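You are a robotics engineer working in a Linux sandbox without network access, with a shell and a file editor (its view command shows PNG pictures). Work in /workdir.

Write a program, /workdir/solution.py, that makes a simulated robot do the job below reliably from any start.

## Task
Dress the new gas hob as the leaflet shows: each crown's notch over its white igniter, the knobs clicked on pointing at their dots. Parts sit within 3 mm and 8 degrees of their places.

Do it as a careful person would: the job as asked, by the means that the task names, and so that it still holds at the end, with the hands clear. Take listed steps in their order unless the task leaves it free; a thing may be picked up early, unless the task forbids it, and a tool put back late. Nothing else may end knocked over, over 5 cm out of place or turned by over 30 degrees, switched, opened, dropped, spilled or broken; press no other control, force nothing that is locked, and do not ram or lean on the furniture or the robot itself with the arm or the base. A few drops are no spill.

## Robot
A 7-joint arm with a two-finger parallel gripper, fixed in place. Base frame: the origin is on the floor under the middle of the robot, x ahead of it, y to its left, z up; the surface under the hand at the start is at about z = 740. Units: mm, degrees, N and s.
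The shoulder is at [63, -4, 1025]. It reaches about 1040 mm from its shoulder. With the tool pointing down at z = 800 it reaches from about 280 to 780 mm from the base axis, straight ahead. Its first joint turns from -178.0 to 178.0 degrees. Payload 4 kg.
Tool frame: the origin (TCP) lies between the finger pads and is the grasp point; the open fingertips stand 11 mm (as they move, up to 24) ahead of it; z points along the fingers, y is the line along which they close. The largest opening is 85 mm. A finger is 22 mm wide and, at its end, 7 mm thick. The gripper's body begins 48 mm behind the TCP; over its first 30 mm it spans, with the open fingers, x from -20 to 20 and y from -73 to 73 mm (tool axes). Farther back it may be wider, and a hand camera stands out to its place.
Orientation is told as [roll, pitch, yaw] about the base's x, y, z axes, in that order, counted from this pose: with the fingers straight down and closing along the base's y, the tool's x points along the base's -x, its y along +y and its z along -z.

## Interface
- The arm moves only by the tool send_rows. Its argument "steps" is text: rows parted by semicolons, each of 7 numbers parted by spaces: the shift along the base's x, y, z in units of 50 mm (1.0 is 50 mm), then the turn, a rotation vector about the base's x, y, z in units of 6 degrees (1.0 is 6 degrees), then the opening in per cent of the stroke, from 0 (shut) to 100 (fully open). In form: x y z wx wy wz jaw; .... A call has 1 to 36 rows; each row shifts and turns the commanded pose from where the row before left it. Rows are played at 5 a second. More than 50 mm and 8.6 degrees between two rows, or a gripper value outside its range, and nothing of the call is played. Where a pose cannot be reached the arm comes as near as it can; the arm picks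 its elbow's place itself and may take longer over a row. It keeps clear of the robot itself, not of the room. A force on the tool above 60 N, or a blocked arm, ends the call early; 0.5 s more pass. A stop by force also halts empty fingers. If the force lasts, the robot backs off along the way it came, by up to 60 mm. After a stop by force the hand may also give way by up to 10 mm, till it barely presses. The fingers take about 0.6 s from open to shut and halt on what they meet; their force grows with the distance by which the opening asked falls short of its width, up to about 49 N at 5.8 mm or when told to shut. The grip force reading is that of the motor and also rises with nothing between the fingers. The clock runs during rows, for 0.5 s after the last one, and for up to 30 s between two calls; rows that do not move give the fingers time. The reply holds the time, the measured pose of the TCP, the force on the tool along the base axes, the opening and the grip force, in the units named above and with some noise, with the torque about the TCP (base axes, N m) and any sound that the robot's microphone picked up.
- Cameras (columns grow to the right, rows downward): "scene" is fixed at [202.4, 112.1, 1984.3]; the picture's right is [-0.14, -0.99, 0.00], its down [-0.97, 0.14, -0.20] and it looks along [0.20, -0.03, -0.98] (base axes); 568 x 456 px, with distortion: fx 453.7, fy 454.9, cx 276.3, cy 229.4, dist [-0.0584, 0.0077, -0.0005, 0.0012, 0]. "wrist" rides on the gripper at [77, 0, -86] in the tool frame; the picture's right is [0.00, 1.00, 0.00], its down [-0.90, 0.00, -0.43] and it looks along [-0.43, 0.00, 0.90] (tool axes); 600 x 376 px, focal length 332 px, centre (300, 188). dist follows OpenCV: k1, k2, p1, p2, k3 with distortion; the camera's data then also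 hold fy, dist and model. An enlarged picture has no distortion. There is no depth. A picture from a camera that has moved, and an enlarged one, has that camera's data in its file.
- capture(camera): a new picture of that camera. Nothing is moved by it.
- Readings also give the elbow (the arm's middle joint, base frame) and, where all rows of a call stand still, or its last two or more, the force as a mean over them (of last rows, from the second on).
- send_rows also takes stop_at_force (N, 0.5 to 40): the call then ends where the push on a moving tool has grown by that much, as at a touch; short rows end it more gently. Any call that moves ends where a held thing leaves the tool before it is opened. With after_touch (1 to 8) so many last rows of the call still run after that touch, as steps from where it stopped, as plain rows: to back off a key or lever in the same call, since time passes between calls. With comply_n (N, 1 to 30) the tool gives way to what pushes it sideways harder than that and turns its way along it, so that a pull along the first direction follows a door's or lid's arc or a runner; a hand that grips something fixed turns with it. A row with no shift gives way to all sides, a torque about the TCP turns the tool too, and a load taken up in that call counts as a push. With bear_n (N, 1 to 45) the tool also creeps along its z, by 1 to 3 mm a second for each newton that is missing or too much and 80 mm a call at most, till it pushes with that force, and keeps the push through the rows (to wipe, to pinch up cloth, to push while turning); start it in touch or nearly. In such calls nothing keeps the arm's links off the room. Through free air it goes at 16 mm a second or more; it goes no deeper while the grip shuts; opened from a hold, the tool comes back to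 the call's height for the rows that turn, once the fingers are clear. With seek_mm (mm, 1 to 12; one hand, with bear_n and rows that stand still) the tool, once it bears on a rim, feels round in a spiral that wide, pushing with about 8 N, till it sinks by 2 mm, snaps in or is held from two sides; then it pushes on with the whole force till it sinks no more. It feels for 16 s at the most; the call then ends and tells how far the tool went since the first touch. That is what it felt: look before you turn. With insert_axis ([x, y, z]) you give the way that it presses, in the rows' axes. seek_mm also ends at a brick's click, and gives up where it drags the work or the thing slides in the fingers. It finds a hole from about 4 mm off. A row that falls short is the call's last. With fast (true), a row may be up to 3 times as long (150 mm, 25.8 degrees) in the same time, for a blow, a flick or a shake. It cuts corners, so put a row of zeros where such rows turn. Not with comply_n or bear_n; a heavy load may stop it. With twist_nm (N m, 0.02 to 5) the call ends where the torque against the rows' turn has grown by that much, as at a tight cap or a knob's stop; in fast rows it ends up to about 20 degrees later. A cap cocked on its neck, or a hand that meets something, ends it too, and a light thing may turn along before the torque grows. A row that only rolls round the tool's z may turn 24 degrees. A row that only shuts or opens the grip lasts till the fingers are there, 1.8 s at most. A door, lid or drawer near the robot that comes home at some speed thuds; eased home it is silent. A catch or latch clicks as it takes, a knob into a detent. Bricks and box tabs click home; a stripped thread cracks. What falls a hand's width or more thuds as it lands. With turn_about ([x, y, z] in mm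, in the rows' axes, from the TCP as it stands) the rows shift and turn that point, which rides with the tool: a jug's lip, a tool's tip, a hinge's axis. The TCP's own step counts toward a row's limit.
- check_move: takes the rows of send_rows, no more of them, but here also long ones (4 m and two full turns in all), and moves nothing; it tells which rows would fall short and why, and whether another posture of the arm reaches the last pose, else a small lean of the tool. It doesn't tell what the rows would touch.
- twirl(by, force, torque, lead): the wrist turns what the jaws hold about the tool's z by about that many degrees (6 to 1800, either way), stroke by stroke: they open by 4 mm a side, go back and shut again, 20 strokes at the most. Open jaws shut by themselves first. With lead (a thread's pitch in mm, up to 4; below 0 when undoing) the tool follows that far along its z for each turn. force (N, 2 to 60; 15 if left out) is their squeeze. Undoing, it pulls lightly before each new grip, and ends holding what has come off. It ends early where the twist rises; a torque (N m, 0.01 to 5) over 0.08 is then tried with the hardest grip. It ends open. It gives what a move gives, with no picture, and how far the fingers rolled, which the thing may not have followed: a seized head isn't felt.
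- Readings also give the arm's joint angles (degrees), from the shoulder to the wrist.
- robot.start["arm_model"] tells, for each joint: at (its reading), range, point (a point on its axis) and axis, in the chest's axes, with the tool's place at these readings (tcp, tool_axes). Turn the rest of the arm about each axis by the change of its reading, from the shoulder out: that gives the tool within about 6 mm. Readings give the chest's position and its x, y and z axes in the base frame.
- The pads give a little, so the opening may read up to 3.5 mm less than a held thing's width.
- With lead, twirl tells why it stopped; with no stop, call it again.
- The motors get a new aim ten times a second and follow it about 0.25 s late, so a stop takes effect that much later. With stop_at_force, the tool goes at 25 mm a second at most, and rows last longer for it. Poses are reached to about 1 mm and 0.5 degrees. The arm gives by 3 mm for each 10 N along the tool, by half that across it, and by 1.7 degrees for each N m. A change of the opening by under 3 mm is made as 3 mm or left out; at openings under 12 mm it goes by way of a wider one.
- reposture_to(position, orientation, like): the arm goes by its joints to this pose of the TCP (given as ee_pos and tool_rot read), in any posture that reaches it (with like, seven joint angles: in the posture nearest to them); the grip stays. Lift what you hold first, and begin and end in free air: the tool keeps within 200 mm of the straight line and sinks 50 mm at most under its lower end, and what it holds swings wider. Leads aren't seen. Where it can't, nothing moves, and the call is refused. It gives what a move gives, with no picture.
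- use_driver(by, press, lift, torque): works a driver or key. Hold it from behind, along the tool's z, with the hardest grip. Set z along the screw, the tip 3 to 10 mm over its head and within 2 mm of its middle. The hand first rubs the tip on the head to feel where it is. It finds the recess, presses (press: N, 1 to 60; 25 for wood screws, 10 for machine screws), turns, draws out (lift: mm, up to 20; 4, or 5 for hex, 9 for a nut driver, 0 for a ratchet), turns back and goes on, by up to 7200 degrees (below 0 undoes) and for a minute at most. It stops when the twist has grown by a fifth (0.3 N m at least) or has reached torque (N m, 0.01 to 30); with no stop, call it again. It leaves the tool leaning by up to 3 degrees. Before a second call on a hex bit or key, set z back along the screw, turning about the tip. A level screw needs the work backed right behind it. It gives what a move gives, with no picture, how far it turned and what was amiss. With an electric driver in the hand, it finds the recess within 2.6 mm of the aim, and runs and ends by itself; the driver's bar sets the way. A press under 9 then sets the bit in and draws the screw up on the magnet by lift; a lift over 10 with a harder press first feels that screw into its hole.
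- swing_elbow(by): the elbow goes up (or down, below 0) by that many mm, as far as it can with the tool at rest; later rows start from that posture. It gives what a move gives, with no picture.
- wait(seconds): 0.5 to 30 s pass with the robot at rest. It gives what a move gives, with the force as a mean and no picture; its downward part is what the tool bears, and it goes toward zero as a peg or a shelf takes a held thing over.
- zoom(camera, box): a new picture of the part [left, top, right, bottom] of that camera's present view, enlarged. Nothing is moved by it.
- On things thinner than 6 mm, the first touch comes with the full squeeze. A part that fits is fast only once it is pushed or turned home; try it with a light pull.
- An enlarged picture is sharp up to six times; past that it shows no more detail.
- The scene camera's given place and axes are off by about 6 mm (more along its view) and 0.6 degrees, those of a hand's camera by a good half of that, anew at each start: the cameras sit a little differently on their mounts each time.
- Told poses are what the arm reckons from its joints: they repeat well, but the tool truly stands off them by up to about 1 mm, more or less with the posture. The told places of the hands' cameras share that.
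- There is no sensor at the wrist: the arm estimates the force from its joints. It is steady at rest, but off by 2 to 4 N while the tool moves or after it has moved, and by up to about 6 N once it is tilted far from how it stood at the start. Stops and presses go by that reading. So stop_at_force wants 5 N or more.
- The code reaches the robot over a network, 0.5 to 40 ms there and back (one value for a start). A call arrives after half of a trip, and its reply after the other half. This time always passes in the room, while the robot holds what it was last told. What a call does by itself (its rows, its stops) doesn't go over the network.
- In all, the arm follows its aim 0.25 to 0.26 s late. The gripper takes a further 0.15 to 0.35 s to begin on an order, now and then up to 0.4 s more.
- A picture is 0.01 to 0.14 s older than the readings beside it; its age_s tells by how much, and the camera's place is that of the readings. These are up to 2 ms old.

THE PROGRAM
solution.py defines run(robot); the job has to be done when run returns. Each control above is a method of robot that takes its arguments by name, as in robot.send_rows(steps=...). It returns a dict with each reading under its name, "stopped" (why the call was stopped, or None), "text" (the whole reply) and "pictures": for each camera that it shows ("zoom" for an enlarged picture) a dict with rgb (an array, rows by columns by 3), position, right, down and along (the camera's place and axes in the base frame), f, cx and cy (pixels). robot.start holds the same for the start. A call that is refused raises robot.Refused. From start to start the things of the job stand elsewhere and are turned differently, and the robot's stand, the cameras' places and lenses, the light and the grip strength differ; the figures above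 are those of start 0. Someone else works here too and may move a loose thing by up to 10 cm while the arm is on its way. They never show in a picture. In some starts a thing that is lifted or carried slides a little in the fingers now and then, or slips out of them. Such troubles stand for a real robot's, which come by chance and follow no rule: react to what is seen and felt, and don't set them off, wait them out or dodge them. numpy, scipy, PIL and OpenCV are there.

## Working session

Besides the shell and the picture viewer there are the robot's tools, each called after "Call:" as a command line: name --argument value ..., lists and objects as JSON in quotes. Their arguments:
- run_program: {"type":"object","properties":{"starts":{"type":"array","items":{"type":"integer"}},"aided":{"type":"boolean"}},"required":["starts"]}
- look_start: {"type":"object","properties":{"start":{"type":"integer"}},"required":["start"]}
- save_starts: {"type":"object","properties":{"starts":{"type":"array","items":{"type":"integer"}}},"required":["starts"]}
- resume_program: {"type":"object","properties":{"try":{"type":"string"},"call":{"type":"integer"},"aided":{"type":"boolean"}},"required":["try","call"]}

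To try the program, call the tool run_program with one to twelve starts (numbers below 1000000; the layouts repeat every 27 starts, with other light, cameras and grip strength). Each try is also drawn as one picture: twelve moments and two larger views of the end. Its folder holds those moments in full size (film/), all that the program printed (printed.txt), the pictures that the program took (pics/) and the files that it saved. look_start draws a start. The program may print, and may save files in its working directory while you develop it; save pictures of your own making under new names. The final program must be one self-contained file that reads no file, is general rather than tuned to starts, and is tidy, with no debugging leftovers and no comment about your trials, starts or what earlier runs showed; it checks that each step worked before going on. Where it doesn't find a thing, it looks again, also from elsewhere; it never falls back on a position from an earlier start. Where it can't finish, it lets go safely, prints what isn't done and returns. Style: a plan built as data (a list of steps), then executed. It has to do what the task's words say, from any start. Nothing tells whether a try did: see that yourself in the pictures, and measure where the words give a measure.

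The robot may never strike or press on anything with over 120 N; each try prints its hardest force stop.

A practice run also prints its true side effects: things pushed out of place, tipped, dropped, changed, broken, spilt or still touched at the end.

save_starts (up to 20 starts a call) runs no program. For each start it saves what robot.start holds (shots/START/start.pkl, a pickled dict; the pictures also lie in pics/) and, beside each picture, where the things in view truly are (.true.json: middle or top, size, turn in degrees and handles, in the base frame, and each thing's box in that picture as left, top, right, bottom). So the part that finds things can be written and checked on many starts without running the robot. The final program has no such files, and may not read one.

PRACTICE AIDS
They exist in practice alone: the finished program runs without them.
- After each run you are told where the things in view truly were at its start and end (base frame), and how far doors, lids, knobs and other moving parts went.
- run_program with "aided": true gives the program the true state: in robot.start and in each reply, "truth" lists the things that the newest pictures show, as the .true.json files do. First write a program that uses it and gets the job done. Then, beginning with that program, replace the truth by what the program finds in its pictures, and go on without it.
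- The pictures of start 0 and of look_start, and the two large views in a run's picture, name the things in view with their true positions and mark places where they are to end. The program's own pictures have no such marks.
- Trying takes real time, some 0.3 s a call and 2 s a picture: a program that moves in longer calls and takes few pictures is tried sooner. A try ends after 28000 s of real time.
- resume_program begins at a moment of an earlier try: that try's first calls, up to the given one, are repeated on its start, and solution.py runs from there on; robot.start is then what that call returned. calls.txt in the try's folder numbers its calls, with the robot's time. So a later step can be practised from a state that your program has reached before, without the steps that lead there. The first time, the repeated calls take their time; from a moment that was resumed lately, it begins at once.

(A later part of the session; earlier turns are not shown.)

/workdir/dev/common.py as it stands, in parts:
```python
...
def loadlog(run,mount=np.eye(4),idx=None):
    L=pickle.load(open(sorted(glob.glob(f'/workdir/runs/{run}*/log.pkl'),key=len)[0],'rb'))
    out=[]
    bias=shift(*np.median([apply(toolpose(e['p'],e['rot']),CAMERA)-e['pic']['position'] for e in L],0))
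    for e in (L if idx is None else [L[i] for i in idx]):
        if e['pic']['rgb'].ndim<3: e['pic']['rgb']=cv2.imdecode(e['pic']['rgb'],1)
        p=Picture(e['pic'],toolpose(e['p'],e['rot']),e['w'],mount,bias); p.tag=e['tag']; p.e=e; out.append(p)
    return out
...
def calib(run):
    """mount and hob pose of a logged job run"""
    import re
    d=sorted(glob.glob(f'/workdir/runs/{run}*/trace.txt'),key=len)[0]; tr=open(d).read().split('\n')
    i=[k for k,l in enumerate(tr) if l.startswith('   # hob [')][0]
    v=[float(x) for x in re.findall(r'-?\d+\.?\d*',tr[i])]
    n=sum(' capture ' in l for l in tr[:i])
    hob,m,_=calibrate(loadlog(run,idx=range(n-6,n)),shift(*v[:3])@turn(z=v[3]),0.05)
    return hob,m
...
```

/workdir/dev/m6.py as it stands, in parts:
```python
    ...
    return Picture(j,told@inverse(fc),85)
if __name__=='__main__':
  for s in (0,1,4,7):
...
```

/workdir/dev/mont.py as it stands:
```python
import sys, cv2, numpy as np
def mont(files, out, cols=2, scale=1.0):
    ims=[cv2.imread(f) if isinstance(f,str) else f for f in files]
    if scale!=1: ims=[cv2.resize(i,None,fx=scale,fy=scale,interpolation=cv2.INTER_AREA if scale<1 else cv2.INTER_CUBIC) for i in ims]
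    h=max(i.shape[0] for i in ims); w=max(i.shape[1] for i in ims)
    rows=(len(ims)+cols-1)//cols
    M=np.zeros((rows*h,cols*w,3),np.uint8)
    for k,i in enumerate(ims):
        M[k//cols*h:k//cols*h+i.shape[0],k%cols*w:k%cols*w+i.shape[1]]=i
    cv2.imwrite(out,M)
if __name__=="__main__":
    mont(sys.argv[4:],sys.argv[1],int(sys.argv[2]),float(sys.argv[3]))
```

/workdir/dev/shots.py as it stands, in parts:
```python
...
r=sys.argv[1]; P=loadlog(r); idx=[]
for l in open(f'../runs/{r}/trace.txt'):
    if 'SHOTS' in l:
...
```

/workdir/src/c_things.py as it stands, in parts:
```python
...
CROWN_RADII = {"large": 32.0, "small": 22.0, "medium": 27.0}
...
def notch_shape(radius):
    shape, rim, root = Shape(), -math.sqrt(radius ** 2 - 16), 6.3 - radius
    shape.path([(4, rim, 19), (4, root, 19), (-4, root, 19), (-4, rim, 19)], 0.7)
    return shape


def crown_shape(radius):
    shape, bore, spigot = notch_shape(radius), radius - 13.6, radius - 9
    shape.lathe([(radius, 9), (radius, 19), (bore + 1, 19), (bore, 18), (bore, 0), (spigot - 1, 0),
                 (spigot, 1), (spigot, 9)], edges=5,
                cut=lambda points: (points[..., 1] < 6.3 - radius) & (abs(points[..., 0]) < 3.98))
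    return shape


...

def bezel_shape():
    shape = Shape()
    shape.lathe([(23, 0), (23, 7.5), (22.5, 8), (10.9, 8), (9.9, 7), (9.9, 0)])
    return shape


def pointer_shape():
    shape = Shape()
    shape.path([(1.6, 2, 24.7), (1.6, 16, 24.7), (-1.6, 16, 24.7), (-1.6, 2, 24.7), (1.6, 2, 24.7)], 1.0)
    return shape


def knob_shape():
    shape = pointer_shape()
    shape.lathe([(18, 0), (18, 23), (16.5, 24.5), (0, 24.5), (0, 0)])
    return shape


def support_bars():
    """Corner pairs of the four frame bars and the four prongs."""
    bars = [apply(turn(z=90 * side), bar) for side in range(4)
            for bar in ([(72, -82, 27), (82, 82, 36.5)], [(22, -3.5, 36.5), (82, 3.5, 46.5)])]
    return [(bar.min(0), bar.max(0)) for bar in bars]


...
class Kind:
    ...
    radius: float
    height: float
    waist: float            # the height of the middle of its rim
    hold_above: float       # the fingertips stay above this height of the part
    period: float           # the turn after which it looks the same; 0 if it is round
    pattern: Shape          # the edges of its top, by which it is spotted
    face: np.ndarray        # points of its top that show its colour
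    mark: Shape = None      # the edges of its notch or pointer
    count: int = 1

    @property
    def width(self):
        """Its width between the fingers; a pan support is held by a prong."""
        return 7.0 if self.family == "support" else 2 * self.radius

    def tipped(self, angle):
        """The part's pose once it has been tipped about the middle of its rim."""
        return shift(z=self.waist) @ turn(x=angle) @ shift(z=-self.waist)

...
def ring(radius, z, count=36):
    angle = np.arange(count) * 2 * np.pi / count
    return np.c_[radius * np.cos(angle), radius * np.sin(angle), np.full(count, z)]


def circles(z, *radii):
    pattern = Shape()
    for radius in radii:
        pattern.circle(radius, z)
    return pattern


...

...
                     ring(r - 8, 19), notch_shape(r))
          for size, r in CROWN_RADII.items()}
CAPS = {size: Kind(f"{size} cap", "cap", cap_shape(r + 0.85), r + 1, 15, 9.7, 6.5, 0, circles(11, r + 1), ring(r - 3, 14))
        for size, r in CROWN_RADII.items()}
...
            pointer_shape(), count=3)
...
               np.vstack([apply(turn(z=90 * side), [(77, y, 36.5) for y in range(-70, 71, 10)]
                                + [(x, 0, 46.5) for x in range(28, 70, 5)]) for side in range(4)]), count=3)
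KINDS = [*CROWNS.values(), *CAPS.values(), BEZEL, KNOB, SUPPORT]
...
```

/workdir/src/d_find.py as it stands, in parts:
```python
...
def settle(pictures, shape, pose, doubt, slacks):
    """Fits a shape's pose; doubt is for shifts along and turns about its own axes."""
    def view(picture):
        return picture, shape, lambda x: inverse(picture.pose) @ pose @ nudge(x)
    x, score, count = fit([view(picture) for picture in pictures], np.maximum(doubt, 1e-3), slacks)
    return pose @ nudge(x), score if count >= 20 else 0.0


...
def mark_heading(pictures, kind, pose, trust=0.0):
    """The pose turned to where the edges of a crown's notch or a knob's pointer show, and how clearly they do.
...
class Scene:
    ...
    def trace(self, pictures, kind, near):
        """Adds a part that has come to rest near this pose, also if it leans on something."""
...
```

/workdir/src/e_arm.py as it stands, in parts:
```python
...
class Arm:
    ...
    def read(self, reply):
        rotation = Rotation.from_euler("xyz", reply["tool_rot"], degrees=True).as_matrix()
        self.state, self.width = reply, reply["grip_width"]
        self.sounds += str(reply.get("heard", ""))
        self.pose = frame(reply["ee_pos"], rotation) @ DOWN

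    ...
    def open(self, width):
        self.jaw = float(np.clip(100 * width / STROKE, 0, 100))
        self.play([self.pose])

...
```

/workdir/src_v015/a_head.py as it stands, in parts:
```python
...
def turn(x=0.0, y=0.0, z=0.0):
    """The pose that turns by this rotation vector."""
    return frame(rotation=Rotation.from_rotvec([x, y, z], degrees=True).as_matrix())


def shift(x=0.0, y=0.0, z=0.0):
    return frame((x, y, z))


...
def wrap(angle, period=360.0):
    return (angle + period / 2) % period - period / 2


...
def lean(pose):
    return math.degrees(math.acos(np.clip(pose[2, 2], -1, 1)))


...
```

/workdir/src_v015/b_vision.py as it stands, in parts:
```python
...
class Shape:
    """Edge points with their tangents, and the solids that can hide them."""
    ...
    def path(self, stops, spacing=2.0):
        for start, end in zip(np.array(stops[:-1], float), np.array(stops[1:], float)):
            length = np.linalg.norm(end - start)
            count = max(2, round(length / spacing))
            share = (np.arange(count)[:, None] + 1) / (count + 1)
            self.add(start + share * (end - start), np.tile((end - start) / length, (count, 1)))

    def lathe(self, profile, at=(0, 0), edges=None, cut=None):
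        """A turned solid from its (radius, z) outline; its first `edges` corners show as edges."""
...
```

View /workdir/dev/a.png

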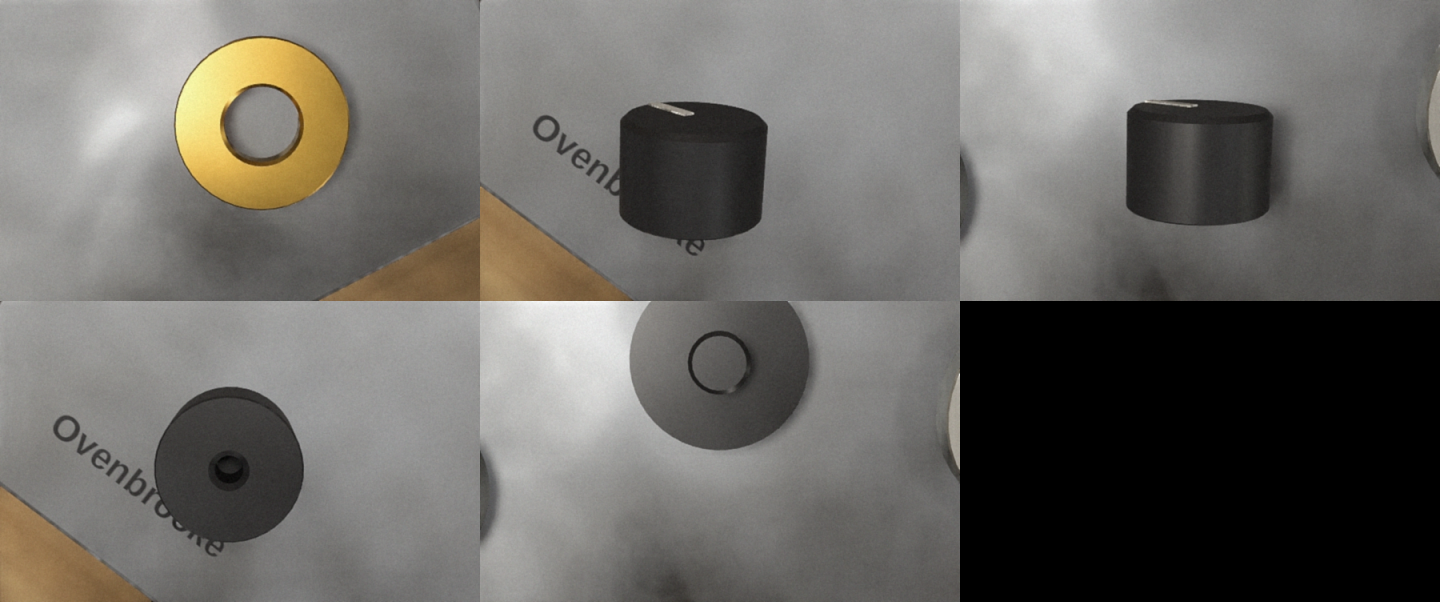

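```bash
cd /workdir && python - <<'E'
def rep(a,b):
    global s
    assert s.count(a)==1,(s.count(a),a); s=s.replace(a,b)
def cut(a,b,new):
    global s
    i=s.index(a); j=s.index(b,i); s=s[:i]+new+s[j:]
p='src/c_things.py'; s=open(p).read()
cut("def crown_shape(radius):","def bezel_shape",'''def crown_shape(radius, overturned=False):
    shape, bore, spigot = Shape() if overturned else notch_shape(radius), radius - 13.6, radius - 9
    shape.lathe([(radius, 9), (radius, 19), (bore + 1, 19), (bore, 18), (bore, 0), (spigot - 1, 0),
                 (spigot, 1), (spigot, 9)], edges=8 if overturned else 5,
                cut=None if overturned else lambda points: (points[..., 1] < 6.3 - radius) & (abs(points[..., 0]) < 3.98))
    return shape


def cap_shape(radius):
    shape = Shape(outline_only=True)
    shape.lathe([(radius, 6), (radius, 12.6), (radius - 0.5, 13.7), (radius - 2, 14.3), (0, 15), (0, 6)], edges=3)
    return shape


''')
rep('''def support_bars():''','''def knob_outline():
    shape = Shape(outline_only=True)
    shape.lathe([(17.85, 0), (17.85, 23), (16.4, 24.5), (0, 24.5), (0, 0)])
    for x, y, _ in ring(18, 0, 24):
        shape.path([(x, y, 2), (x, y, 21)], 1.5)
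    return shape


def support_bars():''')
rep('''    count: int = 1
''','''    overturned: Shape = None    # its edges when it lies on its side or its top
    belly: Shape = None     # edges that show only when it is upside down
    count: int = 1
''')
cut("CROWNS = {","SUPPORT = ",'''CROWNS = {size: Kind(f"{size} crown", "crown", crown_shape(r), r, 19, 14, 10.5, 360, circles(19, r, r - 13),
                     ring(r - 5, 19), notch_shape(r), crown_shape(r, overturned=True), circles(0.5, r - 9.5))
          for size, r in CROWN_RADII.items()}
CAPS = {size: Kind(f"{size} cap", "cap", cap_shape(r + 0.85), r + 1, 15, 9.7, 6.5, 0, circles(11, r + 1),
                   ring(r - 3, 14), overturned=cap_shape(r + 0.85), belly=circles(0, r - 15))
        for size, r in CROWN_RADII.items()}
BEZEL = Kind("bezel", "bezel", bezel_shape(), 23, 8, 4, 1.5, 0, circles(7, 23, 10.4), ring(17, 8), count=3)
KNOB = Kind("knob", "knob", knob_shape(), 18, 24.5, 12, 9, 360, circles(23, 17.8), ring(13, 24.5),
            pointer_shape(), knob_outline(), circles(0, 4.9), count=3)
''')
rep("ring(r - 5, 19)","ring(r - 8, 19)")
open(p,'w').write(s)
E
cd dev; cat > m17.py <<'E'
from common import *
import re
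def cases():
    for r in ('017_start2','018_start4'):
        hob,m=calib(r); P=loadlog(r,m)
        for l in open(f'../runs/{r}/trace.txt'):
            if 'SHOTS' in l:
                v=re.findall(r'-?\d+\.?\d*',l); k=int(v[0]); at=np.array(v[1:4],float); name=l.split('SHOTS ')[1].split(v[0])[0].strip()
                kind=[q for q in KINDS if q.name==name][0]
                T=[t for p in P[k:k+4] for t in p.e['truth'] if math.dist(t['centre'][:2],at[:2])<40 and t['name']!='gas hob']
                yield r,hob,P[1:4],kind,at,P[k:k+3],P[k+4],T[0] if T else None
    r='016_start7'; hob,m=calib(r); P=loadlog(r,m,idx=list(range(0,36))+[102])
    yield r,hob,P[1:4],CROWNS['small'],np.array([657,-293,740.]),P[33:36],P[36],dict(centre=[584,-287,750],tilt=180,yaw=-104)
if __name__=='__main__':
    D=list(cases())
    for d in D:
        for p in d[2]+d[5]+[d[6]]: p.e=None
    pickle.dump([(r,hob,w,KINDS.index(k),at,P,c,t) for r,hob,w,k,at,P,c,t in D],open('flip.pkl','wb'))
E
python m17.py; cat > m18.py <<'E'
from common import *
for r,hob,w,k,at,P,c,t in pickle.load(open('flip.pkl','rb')):
    kind=KINDS[k]
    if t is None or kind.belly is None: continue
    out=[]
    for name,pics,sl in (('wide',P,(3,1.5,.8)),('close',[c],(3,1.5,.8,.4))):
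        if 60<t['tilt']<120:
            R=[]
            for yaw in range(0,360,15):
                pose=shift(*t['centre'])@turn(z=yaw)@turn(x=90)@shift(z=-12.25)
                q,sc=settle(pics,kind.overturned,pose,(4,4,4,6,6,0),sl); R.append((round(sc,2),round(math.degrees(math.atan2(q[1,2],q[0,2])))))
            R.sort(reverse=True); out.append((name,R[0],[x for x in R if abs(wrap(x[1]-R[0][1]))>90][0]))
            continue
        base=shift(*t['centre'][:2],t['centre'][2]-kind.height/2)
        if t['tilt']>120: base=shift(z=kind.height-2*kind.waist)@base
        up,s1=settle(pics,kind.shape,base,(4,4,4,6,6,0),sl); ev=mark_heading(pics,kind,up)[1] if kind.mark else 0
        dn,s2=settle(pics,kind.overturned,base@kind.tipped(180),(4,4,4,6,6,0),sl)
        _,s3=settle(pics,kind.belly,dn,(.5,.5,.5,0,0,0),sl[-2:])
        out.append(f'{name}: up {s1:.2f} ev {ev:.2f} z {up[2,3]-base[2,3]:.1f} | down {s2:.2f} belly {s3:.2f} z {(dn@kind.tipped(180))[2,3]-base[2,3]:.1f} lean {lean(dn):.0f}')
    print(kind.name,t['tilt'],*out,sep='\n   ')
E
python m18.py
```

```text
small crown
   180
   wide: up 0.54 ev 0.73 z -0.2 | down 0.72 belly 0.67 z -0.2 lean 179
   close: up 0.51 ev 0.61 z -0.9 | down 0.90 belly 0.60 z -0.8 lean 180
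medium cap
   180
   wide: up 0.88 ev 0.00 z 0.6 | down 0.88 belly 0.52 z -0.1 lean 176
   close: up 0.98 ev 0.00 z 1.1 | down 0.98 belly 0.76 z 0.4 lean 180
knob
   90
   ('wide', (0.83, 13), (0.82, -167))
   ('close', (0.96, 13), (0.88, -167))
large crown
   0
   wide: up 0.64 ev 0.97 z 0.8 | down 0.31 belly 0.19 z 2.4 lean 175
   close: up 0.74 ev 0.83 z 0.5 | down 0.28 belly 0.20 z 2.1 lean 172
knob
   0
   wide: up 0.60 ev 0.98 z 1.4 | down 0.90 belly 0.20 z -0.7 lean 179
   close: up 0.73 ev 1.00 z 0.0 | down 0.98 belly 0.00 z -0.5 lean 180
knob
   84
   ('wide', (0.79, 172), (0.78, -8))
   ('close', (0.95, -9), (0.86, 171))
knob
   90
   ('wide', (0.85, -53), (0.84, 126))
   ('close', (0.94, -54), (0.85, 127))
knob
   180
   wide: up 0.56 ev -0.01 z 2.8 | down 0.86 belly 0.31 z 1.0 lean 179
   close: up 0.45 ev 0.12 z 2.5 | down 0.75 belly 0.00 z -0.9 lean 174
small cap
   180
   wide: up 0.77 ev 0.00 z 0.8 | down 0.77 belly 0.52 z 0.0 lean 176
   close: up 0.93 ev 0.00 z 1.9 | down 0.92 belly 0.75 z 1.2 lean 180
small crown
   180
   wide: up 0.56 ev 0.92 z 0.4 | down 0.73 belly 0.60 z 0.2 lean 179
   close: up 0.55 ev 0.98 z 0.3 | down 0.86 belly 0.70 z 0.0 lean 180
```

```bash
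cd /workdir; ls; wc -l src/*.py dev/*.py; cat mk.sh
```

```text
dev
mk.sh
pics
runs
shots
solution.py
src
src_v015
start0
    74 src/a_head.py
   173 src/b_vision.py
   228 src/c_things.py
   298 src/d_find.py
   187 src/e_arm.py
   141 src/f_grip.py
   496 src/g_job.py
    76 dev/common.py
    27 dev/exp_flip.py
    32 dev/hook.py
    65 dev/lib0.py
    32 dev/m1.py
    27 dev/m10.py
    13 dev/m11.py
    16 dev/m12.py
    27 dev/m13.py
    12 dev/m14.py
     8 dev/m15.py
    16 dev/m16.py
    18 dev/m17.py
    20 dev/m18.py
    29 dev/m2.py
    55 dev/m3.py
    23 dev/m4.py
    11 dev/m5.py
    13 dev/m6.py
    29 dev/m7.py
    31 dev/m8.py
    13 dev/m9.py
    12 dev/mont.py
     5 dev/reach.py
    25 dev/rep.py
     8 dev/shots.py
     4 dev/show.py
    10 dev/stats.py
    12 dev/t1.py
    18 dev/t2.py
  2284 total
cd /workdir; cat src/*.py dev/hook.py > solution.py; python -c "import solution"
```

```bash
cd /workdir; cat src/a_head.py src/b_vision.py src/c_things.py
```

```text
"""Dresses the gas hob in the leaflet's order: crowns, caps, bezels, knobs, pan supports.

Lengths are in mm, angles in degrees, forces in N. Poses are 4 x 4 matrices.
"""
import itertools
import math
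from dataclasses import dataclass
from functools import cached_property, lru_cache

import cv2
import numpy as np
from scipy.spatial.transform import Rotation

EDGE_CONTRAST = 0.07


# ---------------------------------------------------------------- poses

def frame(position=(0, 0, 0), rotation=np.eye(3)):
    pose = np.eye(4)
    pose[:3, :3], pose[:3, 3] = rotation, position
    return pose


def turn(x=0.0, y=0.0, z=0.0):
    """The pose that turns by this rotation vector."""
    return frame(rotation=Rotation.from_rotvec([x, y, z], degrees=True).as_matrix())


def shift(x=0.0, y=0.0, z=0.0):
    return frame((x, y, z))


def nudge(six):
    return shift(*six[:3]) @ turn(*six[3:6])


def inverse(pose):
    return frame(-pose[:3, :3].T @ pose[:3, 3], pose[:3, :3].T)


def apply(pose, points):
    return np.asarray(points, float) @ pose[:3, :3].T + pose[:3, 3]


def wrap(angle, period=360.0):
    return (angle + period / 2) % period - period / 2


def heading(pose):
    return math.degrees(math.atan2(pose[1, 0] - pose[0, 1], pose[0, 0] + pose[1, 1]))


def lean(pose):
    return math.degrees(math.acos(np.clip(pose[2, 2], -1, 1)))


def corners(low, high):
    return np.array([[x, y, z] for x in (low[0], high[0]) for y in (low[1], high[1])
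                     for z in (low[2], high[2])], float)


def tip_reach(width):
    """How far the fingertips stand ahead of the TCP at this opening."""
    return 23.6 + 0.078 * width - 0.00264 * width ** 2


def finger_boxes(width):
    """Corners, in the tool frame, of boxes that enclose the fingers and their links."""
    tip, half = tip_reach(width), width / 2
    boxes = [corners((-12.5, half - 1.5, tip - 42), (12.5, half + 9, tip + 1.5)),
             corners((-9, half, tip - 42), (9, half + 17, tip - 4)),
             corners((-21, half - 2, tip - 75), (21, half + 34, tip - 42))]
    return boxes + [box * [1, -1, 1] for box in boxes]


# ---------------------------------------------------------------- pictures and edge fitting

def camera_pose(raw):
    axes = np.array([raw["right"], raw["down"], raw["along"]], float).T
    return frame(raw["position"], Rotation.from_matrix(axes).as_matrix())


class Picture:
    """A wrist picture with its camera: pose (camera to base), focal length and centre."""

    def __init__(self, raw, tool, width, mount, bias):
        self.rgb = np.asarray(raw["rgb"])[..., :3].astype(np.float32)
        self.f, self.centre = float(raw["f"]), np.array([raw["cx"], raw["cy"]], float) - 0.5
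        self.told = bias @ camera_pose(raw)
        self.pose, self.tool = self.told @ mount, tool
        self.log = np.log(cv2.GaussianBlur(self.rgb, (0, 0), 0.7) + 20.0)
        self.free = np.ones(self.rgb.shape[:2], np.uint8)
        for box in finger_boxes(width):
            self.hide(apply(tool, box))

    def project(self, points, pose=None):
        pose = self.pose if pose is None else pose
        c = (points - pose[:3, 3]) @ pose[:3, :3]
        return self.centre + self.f * c[..., :2] / np.maximum(c[..., 2:], 5.0)

    def hide(self, points):
        """Leaves the outline of these base-frame points out of every fit."""
        outline = cv2.convexHull(np.clip(self.project(points), -2e4, 2e4).astype(np.int32))
        cv2.fillConvexPoly(self.free, outline, 0)

    def shows(self, pixels):
        return sample(self.free, pixels, cv2.INTER_NEAREST) > 0

    def sees(self, kind, pose):
        """The share of a part's top that is in the picture."""
        return float(self.shows(self.project(apply(pose, kind.face))).mean())

    def edges(self, pixels, normals, reach):
        """Offsets and strengths of the colour edges within reach pixels along each normal."""
        span = int(min(reach, 60)) + 3
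        steps = np.arange(-span, span + 1, dtype=float)
        line = pixels[:, None] + steps[:, None] * normals[:, None]
        along = normals[:, None, ::-1] * [1, -1]
        values = sum(sample(self.log, line + k * along) for k in (-1.2, 0, 1.2)) / 3
        slope = values[:, 2:] - values[:, :-2]
        grey = slope.mean(2, keepdims=True)
        size = np.sqrt(grey[..., 0] ** 2 + ((slope - grey) ** 2).sum(2))
        seen = self.shows(line)
        before, here, after = size[:, :-2], size[:, 1:-1], size[:, 2:]
        peak = (here > before) & (here >= after) & seen[:, :-4] & seen[:, 4:]
        shift = 0.5 * (before - after) / np.minimum(before - 2 * here + after, -1e-6)
        strength = np.where(peak, here ** 2 / (here ** 2 + EDGE_CONTRAST ** 2), 0.0)
        return steps[2:-2] + np.clip(shift, -0.5, 0.5), strength


def sample(image, pixels, mode=cv2.INTER_LINEAR):
    grid = np.asarray(pixels, np.float32)
    flat = grid.reshape(-1, 2)
    rows = np.concatenate([flat, np.zeros((-len(flat) % 1000, 2), np.float32)]).reshape(-1, 1000, 2)
    if not len(rows):
        return np.zeros(grid.shape[:-1] + image.shape[2:], image.dtype)
    values = cv2.remap(image, rows[..., 0], rows[..., 1], mode)
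    return values.reshape((-1,) + image.shape[2:])[:len(flat)].reshape(grid.shape[:-1] + image.shape[2:])


class Shape:
    """Edge points with their tangents, and the solids that can hide them."""

    def __init__(self, outline_only=False):
        self.points, self.tangents, self.solids = np.zeros((0, 3)), np.zeros((0, 3)), []
        self.probes = np.geomspace(0.3, 60, 22)
        if outline_only:
            self.probes = np.r_[self.probes, -self.probes]

    def add(self, points, tangents):
        self.points = np.vstack([self.points, points])
        self.tangents = np.vstack([self.tangents, tangents])

    def circle(self, radius, z, at=(0, 0), skip=None):
        count = int(np.clip(radius * 3, 16, 72))
        angle = (np.arange(count) + 0.5) * 2 * np.pi / count
        cos, sin = np.cos(angle), np.sin(angle)
        points = np.c_[at[0] + radius * cos, at[1] + radius * sin, np.full(count, z)]
        keep = np.ones(count, bool) if skip is None else ~skip(points)
        self.add(points[keep], np.c_[-sin, cos, 0 * cos][keep])

    def path(self, stops, spacing=2.0):
        for start, end in zip(np.array(stops[:-1], float), np.array(stops[1:], float)):
            length = np.linalg.norm(end - start)
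            count = max(2, round(length / spacing))
            share = (np.arange(count)[:, None] + 1) / (count + 1)
            self.add(start + share * (end - start), np.tile((end - start) / length, (count, 1)))

    def lathe(self, profile, at=(0, 0), edges=None, cut=None):
        """A turned solid from its (radius, z) outline; its first `edges` corners show as edges."""
        for radius, z in profile[:edges]:
            if radius > 0:
                self.circle(radius, z, at, cut)

        def holds(points):
            radius, z = np.hypot(points[..., 0] - at[0], points[..., 1] - at[1]), points[..., 2]
            inside = np.zeros(z.shape, bool)
            for (r0, z0), (r1, z1) in zip(profile, profile[1:] + profile[:1]):
                if z0 != z1:
                    inside ^= ((z0 > z) != (z1 > z)) & (radius < r0 + (z - z0) * (r1 - r0) / (z1 - z0))
            return inside if cut is None else inside & ~cut(points)
        self.solids.append(holds)

    def block(self, low, high):
        self.solids.append(lambda points: ((points > low) & (points < high)).all(-1))

    def seen_from(self, eye, chosen):
        """Those of the chosen edge points that the shape itself doesn't hide from the eye."""
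        points = self.points[chosen]
        way = eye - points
        way /= np.linalg.norm(way, axis=1, keepdims=True)
        rays = points[:, None] + self.probes[:, None] * way[:, None]
        hidden = np.zeros(len(points), bool)
        for holds in self.solids:
            hidden |= holds(rays).any(1)
        return chosen[~hidden]


class Sighting:
    """The edges that one picture offers near a shape, which place(x) sets in the camera's frame."""

    def __init__(self, picture, shape, place, x, slack):
        def pixels_of(points, values):
            return picture.project(apply(place(values), points), np.eye(4))
        ahead = apply(place(x), shape.points)[:, 2]
        chosen = np.flatnonzero((ahead > 20) & picture.shows(pixels_of(shape.points, x)))
        chosen = shape.seen_from(inverse(place(x))[:3, 3], chosen)
        self.points = shape.points[chosen]
        self.pixels = pixels_of(self.points, x)
        run = pixels_of(self.points + 0.1 * shape.tangents[chosen], x) - self.pixels
        normals = run[:, ::-1] * [1, -1] / np.maximum(np.linalg.norm(run, axis=1, keepdims=True), 1e-9)
        self.slopes = np.stack([((pixels_of(self.points, x + step) - self.pixels) * normals).sum(1) / 1e-3
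                                for step in np.eye(len(x)) * 1e-3], 1)
        self.spread = np.maximum(slack * picture.f / ahead[chosen], 0.6)[:, None]
        self.offsets, self.strength = picture.edges(self.pixels, normals, 3 * self.spread.max(initial=1))

    def pull(self, change):
        """For each edge point, where the picture wants it and how surely."""
        miss = (self.offsets - (self.slopes @ change)[:, None]) / self.spread
        weight = self.strength * np.exp(-0.5 * miss ** 2)
        total = weight.sum(1)
        return (weight * self.offsets).sum(1) / (total + 1e-9), total, weight.max(1)


def fit(views, doubt, slacks, start=None):
    """Fits the values x that lay each (picture, shape, place) onto its picture's edges.

    doubt is each value's likely distance from zero; slacks are the shrinking search widths.
    Returns x, the share of edge points that found an edge, and their number.
    """
    prior = np.diag(1 / np.asarray(doubt, float) ** 2)
    x = np.zeros(len(doubt)) if start is None else np.array(start, float)
    for slack in slacks:
        sightings = [Sighting(*view, x, slack) for view in views]
        change = np.zeros(len(x))
        for _ in range(8):
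            matrix, vector = prior.copy(), -prior @ x
            for sighting in sightings:
                aim, total, _ = sighting.pull(change)
                weighed = sighting.slopes.T * (total / (total + 0.25) / (2 * sighting.spread[:, 0]) ** 2)
                matrix += weighed @ sighting.slopes
                vector += weighed @ aim
            change = np.linalg.solve(matrix, vector)
        x = x + change
    found = np.concatenate([sighting.pull(change)[2] for sighting in sightings])
    return x, float(found.mean()) if len(found) else 0.0, len(found)


# ---------------------------------------------------------------- the hob and its parts
# The hob's frame lies on its plate, x along the burners and y toward the back. A part's frame
# lies under its middle and is parallel to the hob's once the part is in place.

TABLE = 740.0       # about; the true height is measured
PLATE_HALF, PLATE_HEIGHT = (280.0, 145.5), 44.0
BURNERS = {"large": (-178.0, 46.0), "small": (0.0, 46.0), "medium": (178.0, 46.0)}
CROWN_RADII = {"large": 32.0, "small": 22.0, "medium": 27.0}
SPINDLES = {"left": (-85.0, -100.0), "middle": (0.0, -100.0), "right": (85.0, -100.0)}
FOOT = 77.0
LEAFLET = (210.0, 96.0, 265.0)      # half width, half depth and height of the tent card


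class Solid:
    """A convex obstacle, given by its face planes."""

    def __init__(self, pose, normals, offsets):
        self.normals = np.asarray(normals, float) @ pose[:3, :3].T
        self.offsets = np.asarray(offsets, float) + self.normals @ pose[:3, 3]

    @classmethod
    def box(cls, pose, low, high):
        return cls(pose, np.vstack([np.eye(3), -np.eye(3)]), np.r_[high, np.negative(low)])

    @classmethod
    def post(cls, pose, radius, height):
        angle = np.arange(12) * np.pi / 6
        normals = np.vstack([np.c_[np.cos(angle), np.sin(angle), 0 * angle], [0, 0, 1], [0, 0, -1]])
        return cls(pose, normals, [radius] * 12 + [height, 0])

    def clearance(self, points):
        return float((points @ self.normals.T - self.offsets).max(1).min())


def clearance(points, solids):
    return min((solid.clearance(points) for solid in solids), default=math.inf)


def notch_shape(radius):
    shape, rim, root = Shape(), -math.sqrt(radius ** 2 - 16), 6.3 - radius
    shape.path([(4, rim, 19), (4, root, 19), (-4, root, 19), (-4, rim, 19)], 0.7)
    return shape


def crown_shape(radius, overturned=False):
    shape, bore, spigot = Shape() if overturned else notch_shape(radius), radius - 13.6, radius - 9
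    shape.lathe([(radius, 9), (radius, 19), (bore + 1, 19), (bore, 18), (bore, 0), (spigot - 1, 0),
                 (spigot, 1), (spigot, 9)], edges=8 if overturned else 5,
                cut=None if overturned else lambda points: (points[..., 1] < 6.3 - radius) & (abs(points[..., 0]) < 3.98))
    return shape


def cap_shape(radius):
    shape = Shape(outline_only=True)
    shape.lathe([(radius, 6), (radius, 12.6), (radius - 0.5, 13.7), (radius - 2, 14.3), (0, 15), (0, 6)], edges=3)
    return shape


def bezel_shape():
    shape = Shape()
    shape.lathe([(23, 0), (23, 7.5), (22.5, 8), (10.9, 8), (9.9, 7), (9.9, 0)])
    return shape


def pointer_shape():
    shape = Shape()
    shape.path([(1.6, 2, 24.7), (1.6, 16, 24.7), (-1.6, 16, 24.7), (-1.6, 2, 24.7), (1.6, 2, 24.7)], 1.0)
    return shape


def knob_shape():
    shape = pointer_shape()
    shape.lathe([(18, 0), (18, 23), (16.5, 24.5), (0, 24.5), (0, 0)])
    return shape


def knob_outline():
    shape = Shape(outline_only=True)
    shape.lathe([(17.85, 0), (17.85, 23), (16.4, 24.5), (0, 24.5), (0, 0)])
    for x, y, _ in ring(18, 0, 24):
        shape.path([(x, y, 2), (x, y, 21)], 1.5)
    return shape


def support_bars():
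    """Corner pairs of the four frame bars and the four prongs."""
    bars = [apply(turn(z=90 * side), bar) for side in range(4)
            for bar in ([(72, -82, 27), (82, 82, 36.5)], [(22, -3.5, 36.5), (82, 3.5, 46.5)])]
    return [(bar.min(0), bar.max(0)) for bar in bars]


def support_shape():
    side, shape = Shape(), Shape()
    for sign in (1, -1):
        for z in (27.3, 36.2):
            side.path([(81.7, 5 * sign, z), (81.7, 81 * sign, z)], 6)
            side.path([(72.3, 5 * sign, z), (72.3, 71 * sign, z)], 6)
        for z in (36.8, 46.2):
            side.path([(23, 3.3 * sign, z), (71, 3.3 * sign, z)], 5)
    for quarter in range(4):
        pose = turn(z=90 * quarter)
        shape.add(apply(pose, side.points), apply(pose, side.tangents))
    for low, high in support_bars():
        shape.block(low + 0.35, high - 0.35)
    return shape


def hob_shape():
    shape = Shape()
    for size, (x, y) in BURNERS.items():
        outer, inner = CROWN_RADII[size] + 3, CROWN_RADII[size] - 8.6
        shape.lathe([(outer, 0), (outer, 9.5), (outer - 0.5, 10), (inner + 1, 10), (inner, 9), (inner, 0)], (x, y))
        for dx, dy, _ in corners((-FOOT, -FOOT, 0), (FOOT, FOOT, 0))[::2]:
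            shape.lathe([(8.5, 0), (8.5, 5.6), (8.1, 6), (6.25, 6), (5.25, 5), (5.25, 0)], (x + dx, y + dy))
    for x, y in SPINDLES.values():
        shape.lathe([(9.5, 0), (9.5, 5.5), (8, 7), (3, 7), (3, 20), (2, 21), (0, 21), (0, 0)], (x, y))
        shape.circle(2.8, 0.2, (x, y + 30))
    x, y = PLATE_HALF[0] - 1.3, PLATE_HALF[1] - 1.2
    shape.path([(x, y, 0), (-x, y, 0), (-x, -y, 0), (x, -y, 0), (x, y, 0)], 8)
    return shape


def hob_fittings(hob):
    """The burner rings, igniters and spindles."""
    solids = []
    for size, (x, y) in BURNERS.items():
        solids.append(Solid.post(hob @ shift(x, y), CROWN_RADII[size] + 3, 10))
        solids.append(Solid.post(hob @ shift(x, y - CROWN_RADII[size] + 3.5), 2.5, 19))
    for x, y in SPINDLES.values():
        solids += [Solid.post(hob @ shift(x, y), 9.5, 7), Solid.post(hob @ shift(x, y), 3, 21)]
    return solids


def leaflet_solid(pose):
    """The leaflet's frame lies at the middle of its front bottom edge, y toward its back."""
    half, depth, height = LEAFLET
    front, back = np.array([[0, -height, depth], [0, height, depth]]) / math.hypot(depth, height)
    return Solid(pose, [front, back, (1, 0, 0), (-1, 0, 0), (0, 0, 1)],
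                 [0, 2 * depth * back[1], half, half, height])


@dataclass(eq=False)
class Kind:
    name: str
    family: str
    shape: Shape
    radius: float
    height: float
    waist: float            # the height of the middle of its rim
    hold_above: float       # the fingertips stay above this height of the part
    period: float           # the turn after which it looks the same; 0 if it is round
    pattern: Shape          # the edges of its top, by which it is spotted
    face: np.ndarray        # points of its top that show its colour
    mark: Shape = None      # the edges of its notch or pointer
    overturned: Shape = None    # its edges when it lies on its side or its top
    belly: Shape = None     # edges that show only when it is upside down
    count: int = 1

    @property
    def width(self):
        """Its width between the fingers; a pan support is held by a prong."""
        return 7.0 if self.family == "support" else 2 * self.radius

    def tipped(self, angle):
        """The part's pose once it has been tipped about the middle of its rim."""
        return shift(z=self.waist) @ turn(x=angle) @ shift(z=-self.waist)

    def solids(self, pose):
        if self.family == "support":
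            return [Solid.box(pose, (*low[:2], 0 if low[2] < 30 else low[2]), high) for low, high in support_bars()]
        return [Solid.post(pose, self.radius, self.height)]

    def outline(self):
        """Points that enclose the part."""
        if self.family == "support":
            edge = [(82, along, z) for along in np.linspace(-82, 82, 12) for z in (27, 46.5)] + [(80, 80, 0)]
            return np.vstack([apply(turn(z=90 * quarter), edge) for quarter in range(4)])
        return np.vstack([ring(self.radius, z, 16) for z in (0, self.height)] + [[0, 0, 0]])

    def lumps(self):
        """Groups of points whose outlines together cover the part in a picture."""
        if self.family == "support":
            return [corners(low - 2, high + 2) for low, high in support_bars()]
        return [np.vstack([ring(self.radius + 1.5, z, 24) for z in (self.hold_above - 2, self.height + 1)])]


def ring(radius, z, count=36):
    angle = np.arange(count) * 2 * np.pi / count
    return np.c_[radius * np.cos(angle), radius * np.sin(angle), np.full(count, z)]


def circles(z, *radii):
    pattern = Shape()
    for radius in radii:
        pattern.circle(radius, z)
    return pattern


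def square_frame():
    pattern = Shape()
    for half in (72, 82):
        pattern.path([(half, half, 35), (-half, half, 35), (-half, -half, 35), (half, -half, 35), (half, half, 35)], 4)
    return pattern


CROWNS = {size: Kind(f"{size} crown", "crown", crown_shape(r), r, 19, 14, 10.5, 360, circles(19, r, r - 13),
                     ring(r - 8, 19), notch_shape(r), crown_shape(r, overturned=True), circles(0.5, r - 9.5))
          for size, r in CROWN_RADII.items()}
CAPS = {size: Kind(f"{size} cap", "cap", cap_shape(r + 0.85), r + 1, 15, 9.7, 6.5, 0, circles(11, r + 1),
                   ring(r - 3, 14), overturned=cap_shape(r + 0.85), belly=circles(0, r - 15))
        for size, r in CROWN_RADII.items()}
BEZEL = Kind("bezel", "bezel", bezel_shape(), 23, 8, 4, 1.5, 0, circles(7, 23, 10.4), ring(17, 8), count=3)
KNOB = Kind("knob", "knob", knob_shape(), 18, 24.5, 12, 9, 360, circles(23, 17.8), ring(13, 24.5),
            pointer_shape(), knob_outline(), circles(0, 4.9), count=3)
SUPPORT = Kind("pan support", "support", support_shape(), 116, 46.5, 32, 33.5, 90, square_frame(),
               np.vstack([apply(turn(z=90 * side), [(77, y, 36.5) for y in range(-70, 71, 10)]
                                + [(x, 0, 46.5) for x in range(28, 70, 5)]) for side in range(4)]), count=3)
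KINDS = [*CROWNS.values(), *CAPS.values(), BEZEL, KNOB, SUPPORT]
HOB = hob_shape()

# Each family's brightness and warmth, as compared with the table's.
COLOURS = {"crown": lambda light, warmth: light > -0.5 and warmth < -0.1,
           "cap": lambda light, warmth: light < -0.25 and warmth < -0.1,
           "bezel": lambda light, warmth: light + warmth > -0.5,
           "knob": lambda light, warmth: light < 0.1 and warmth < -0.1,
           "support": lambda light, warmth: light < -0.2}
```

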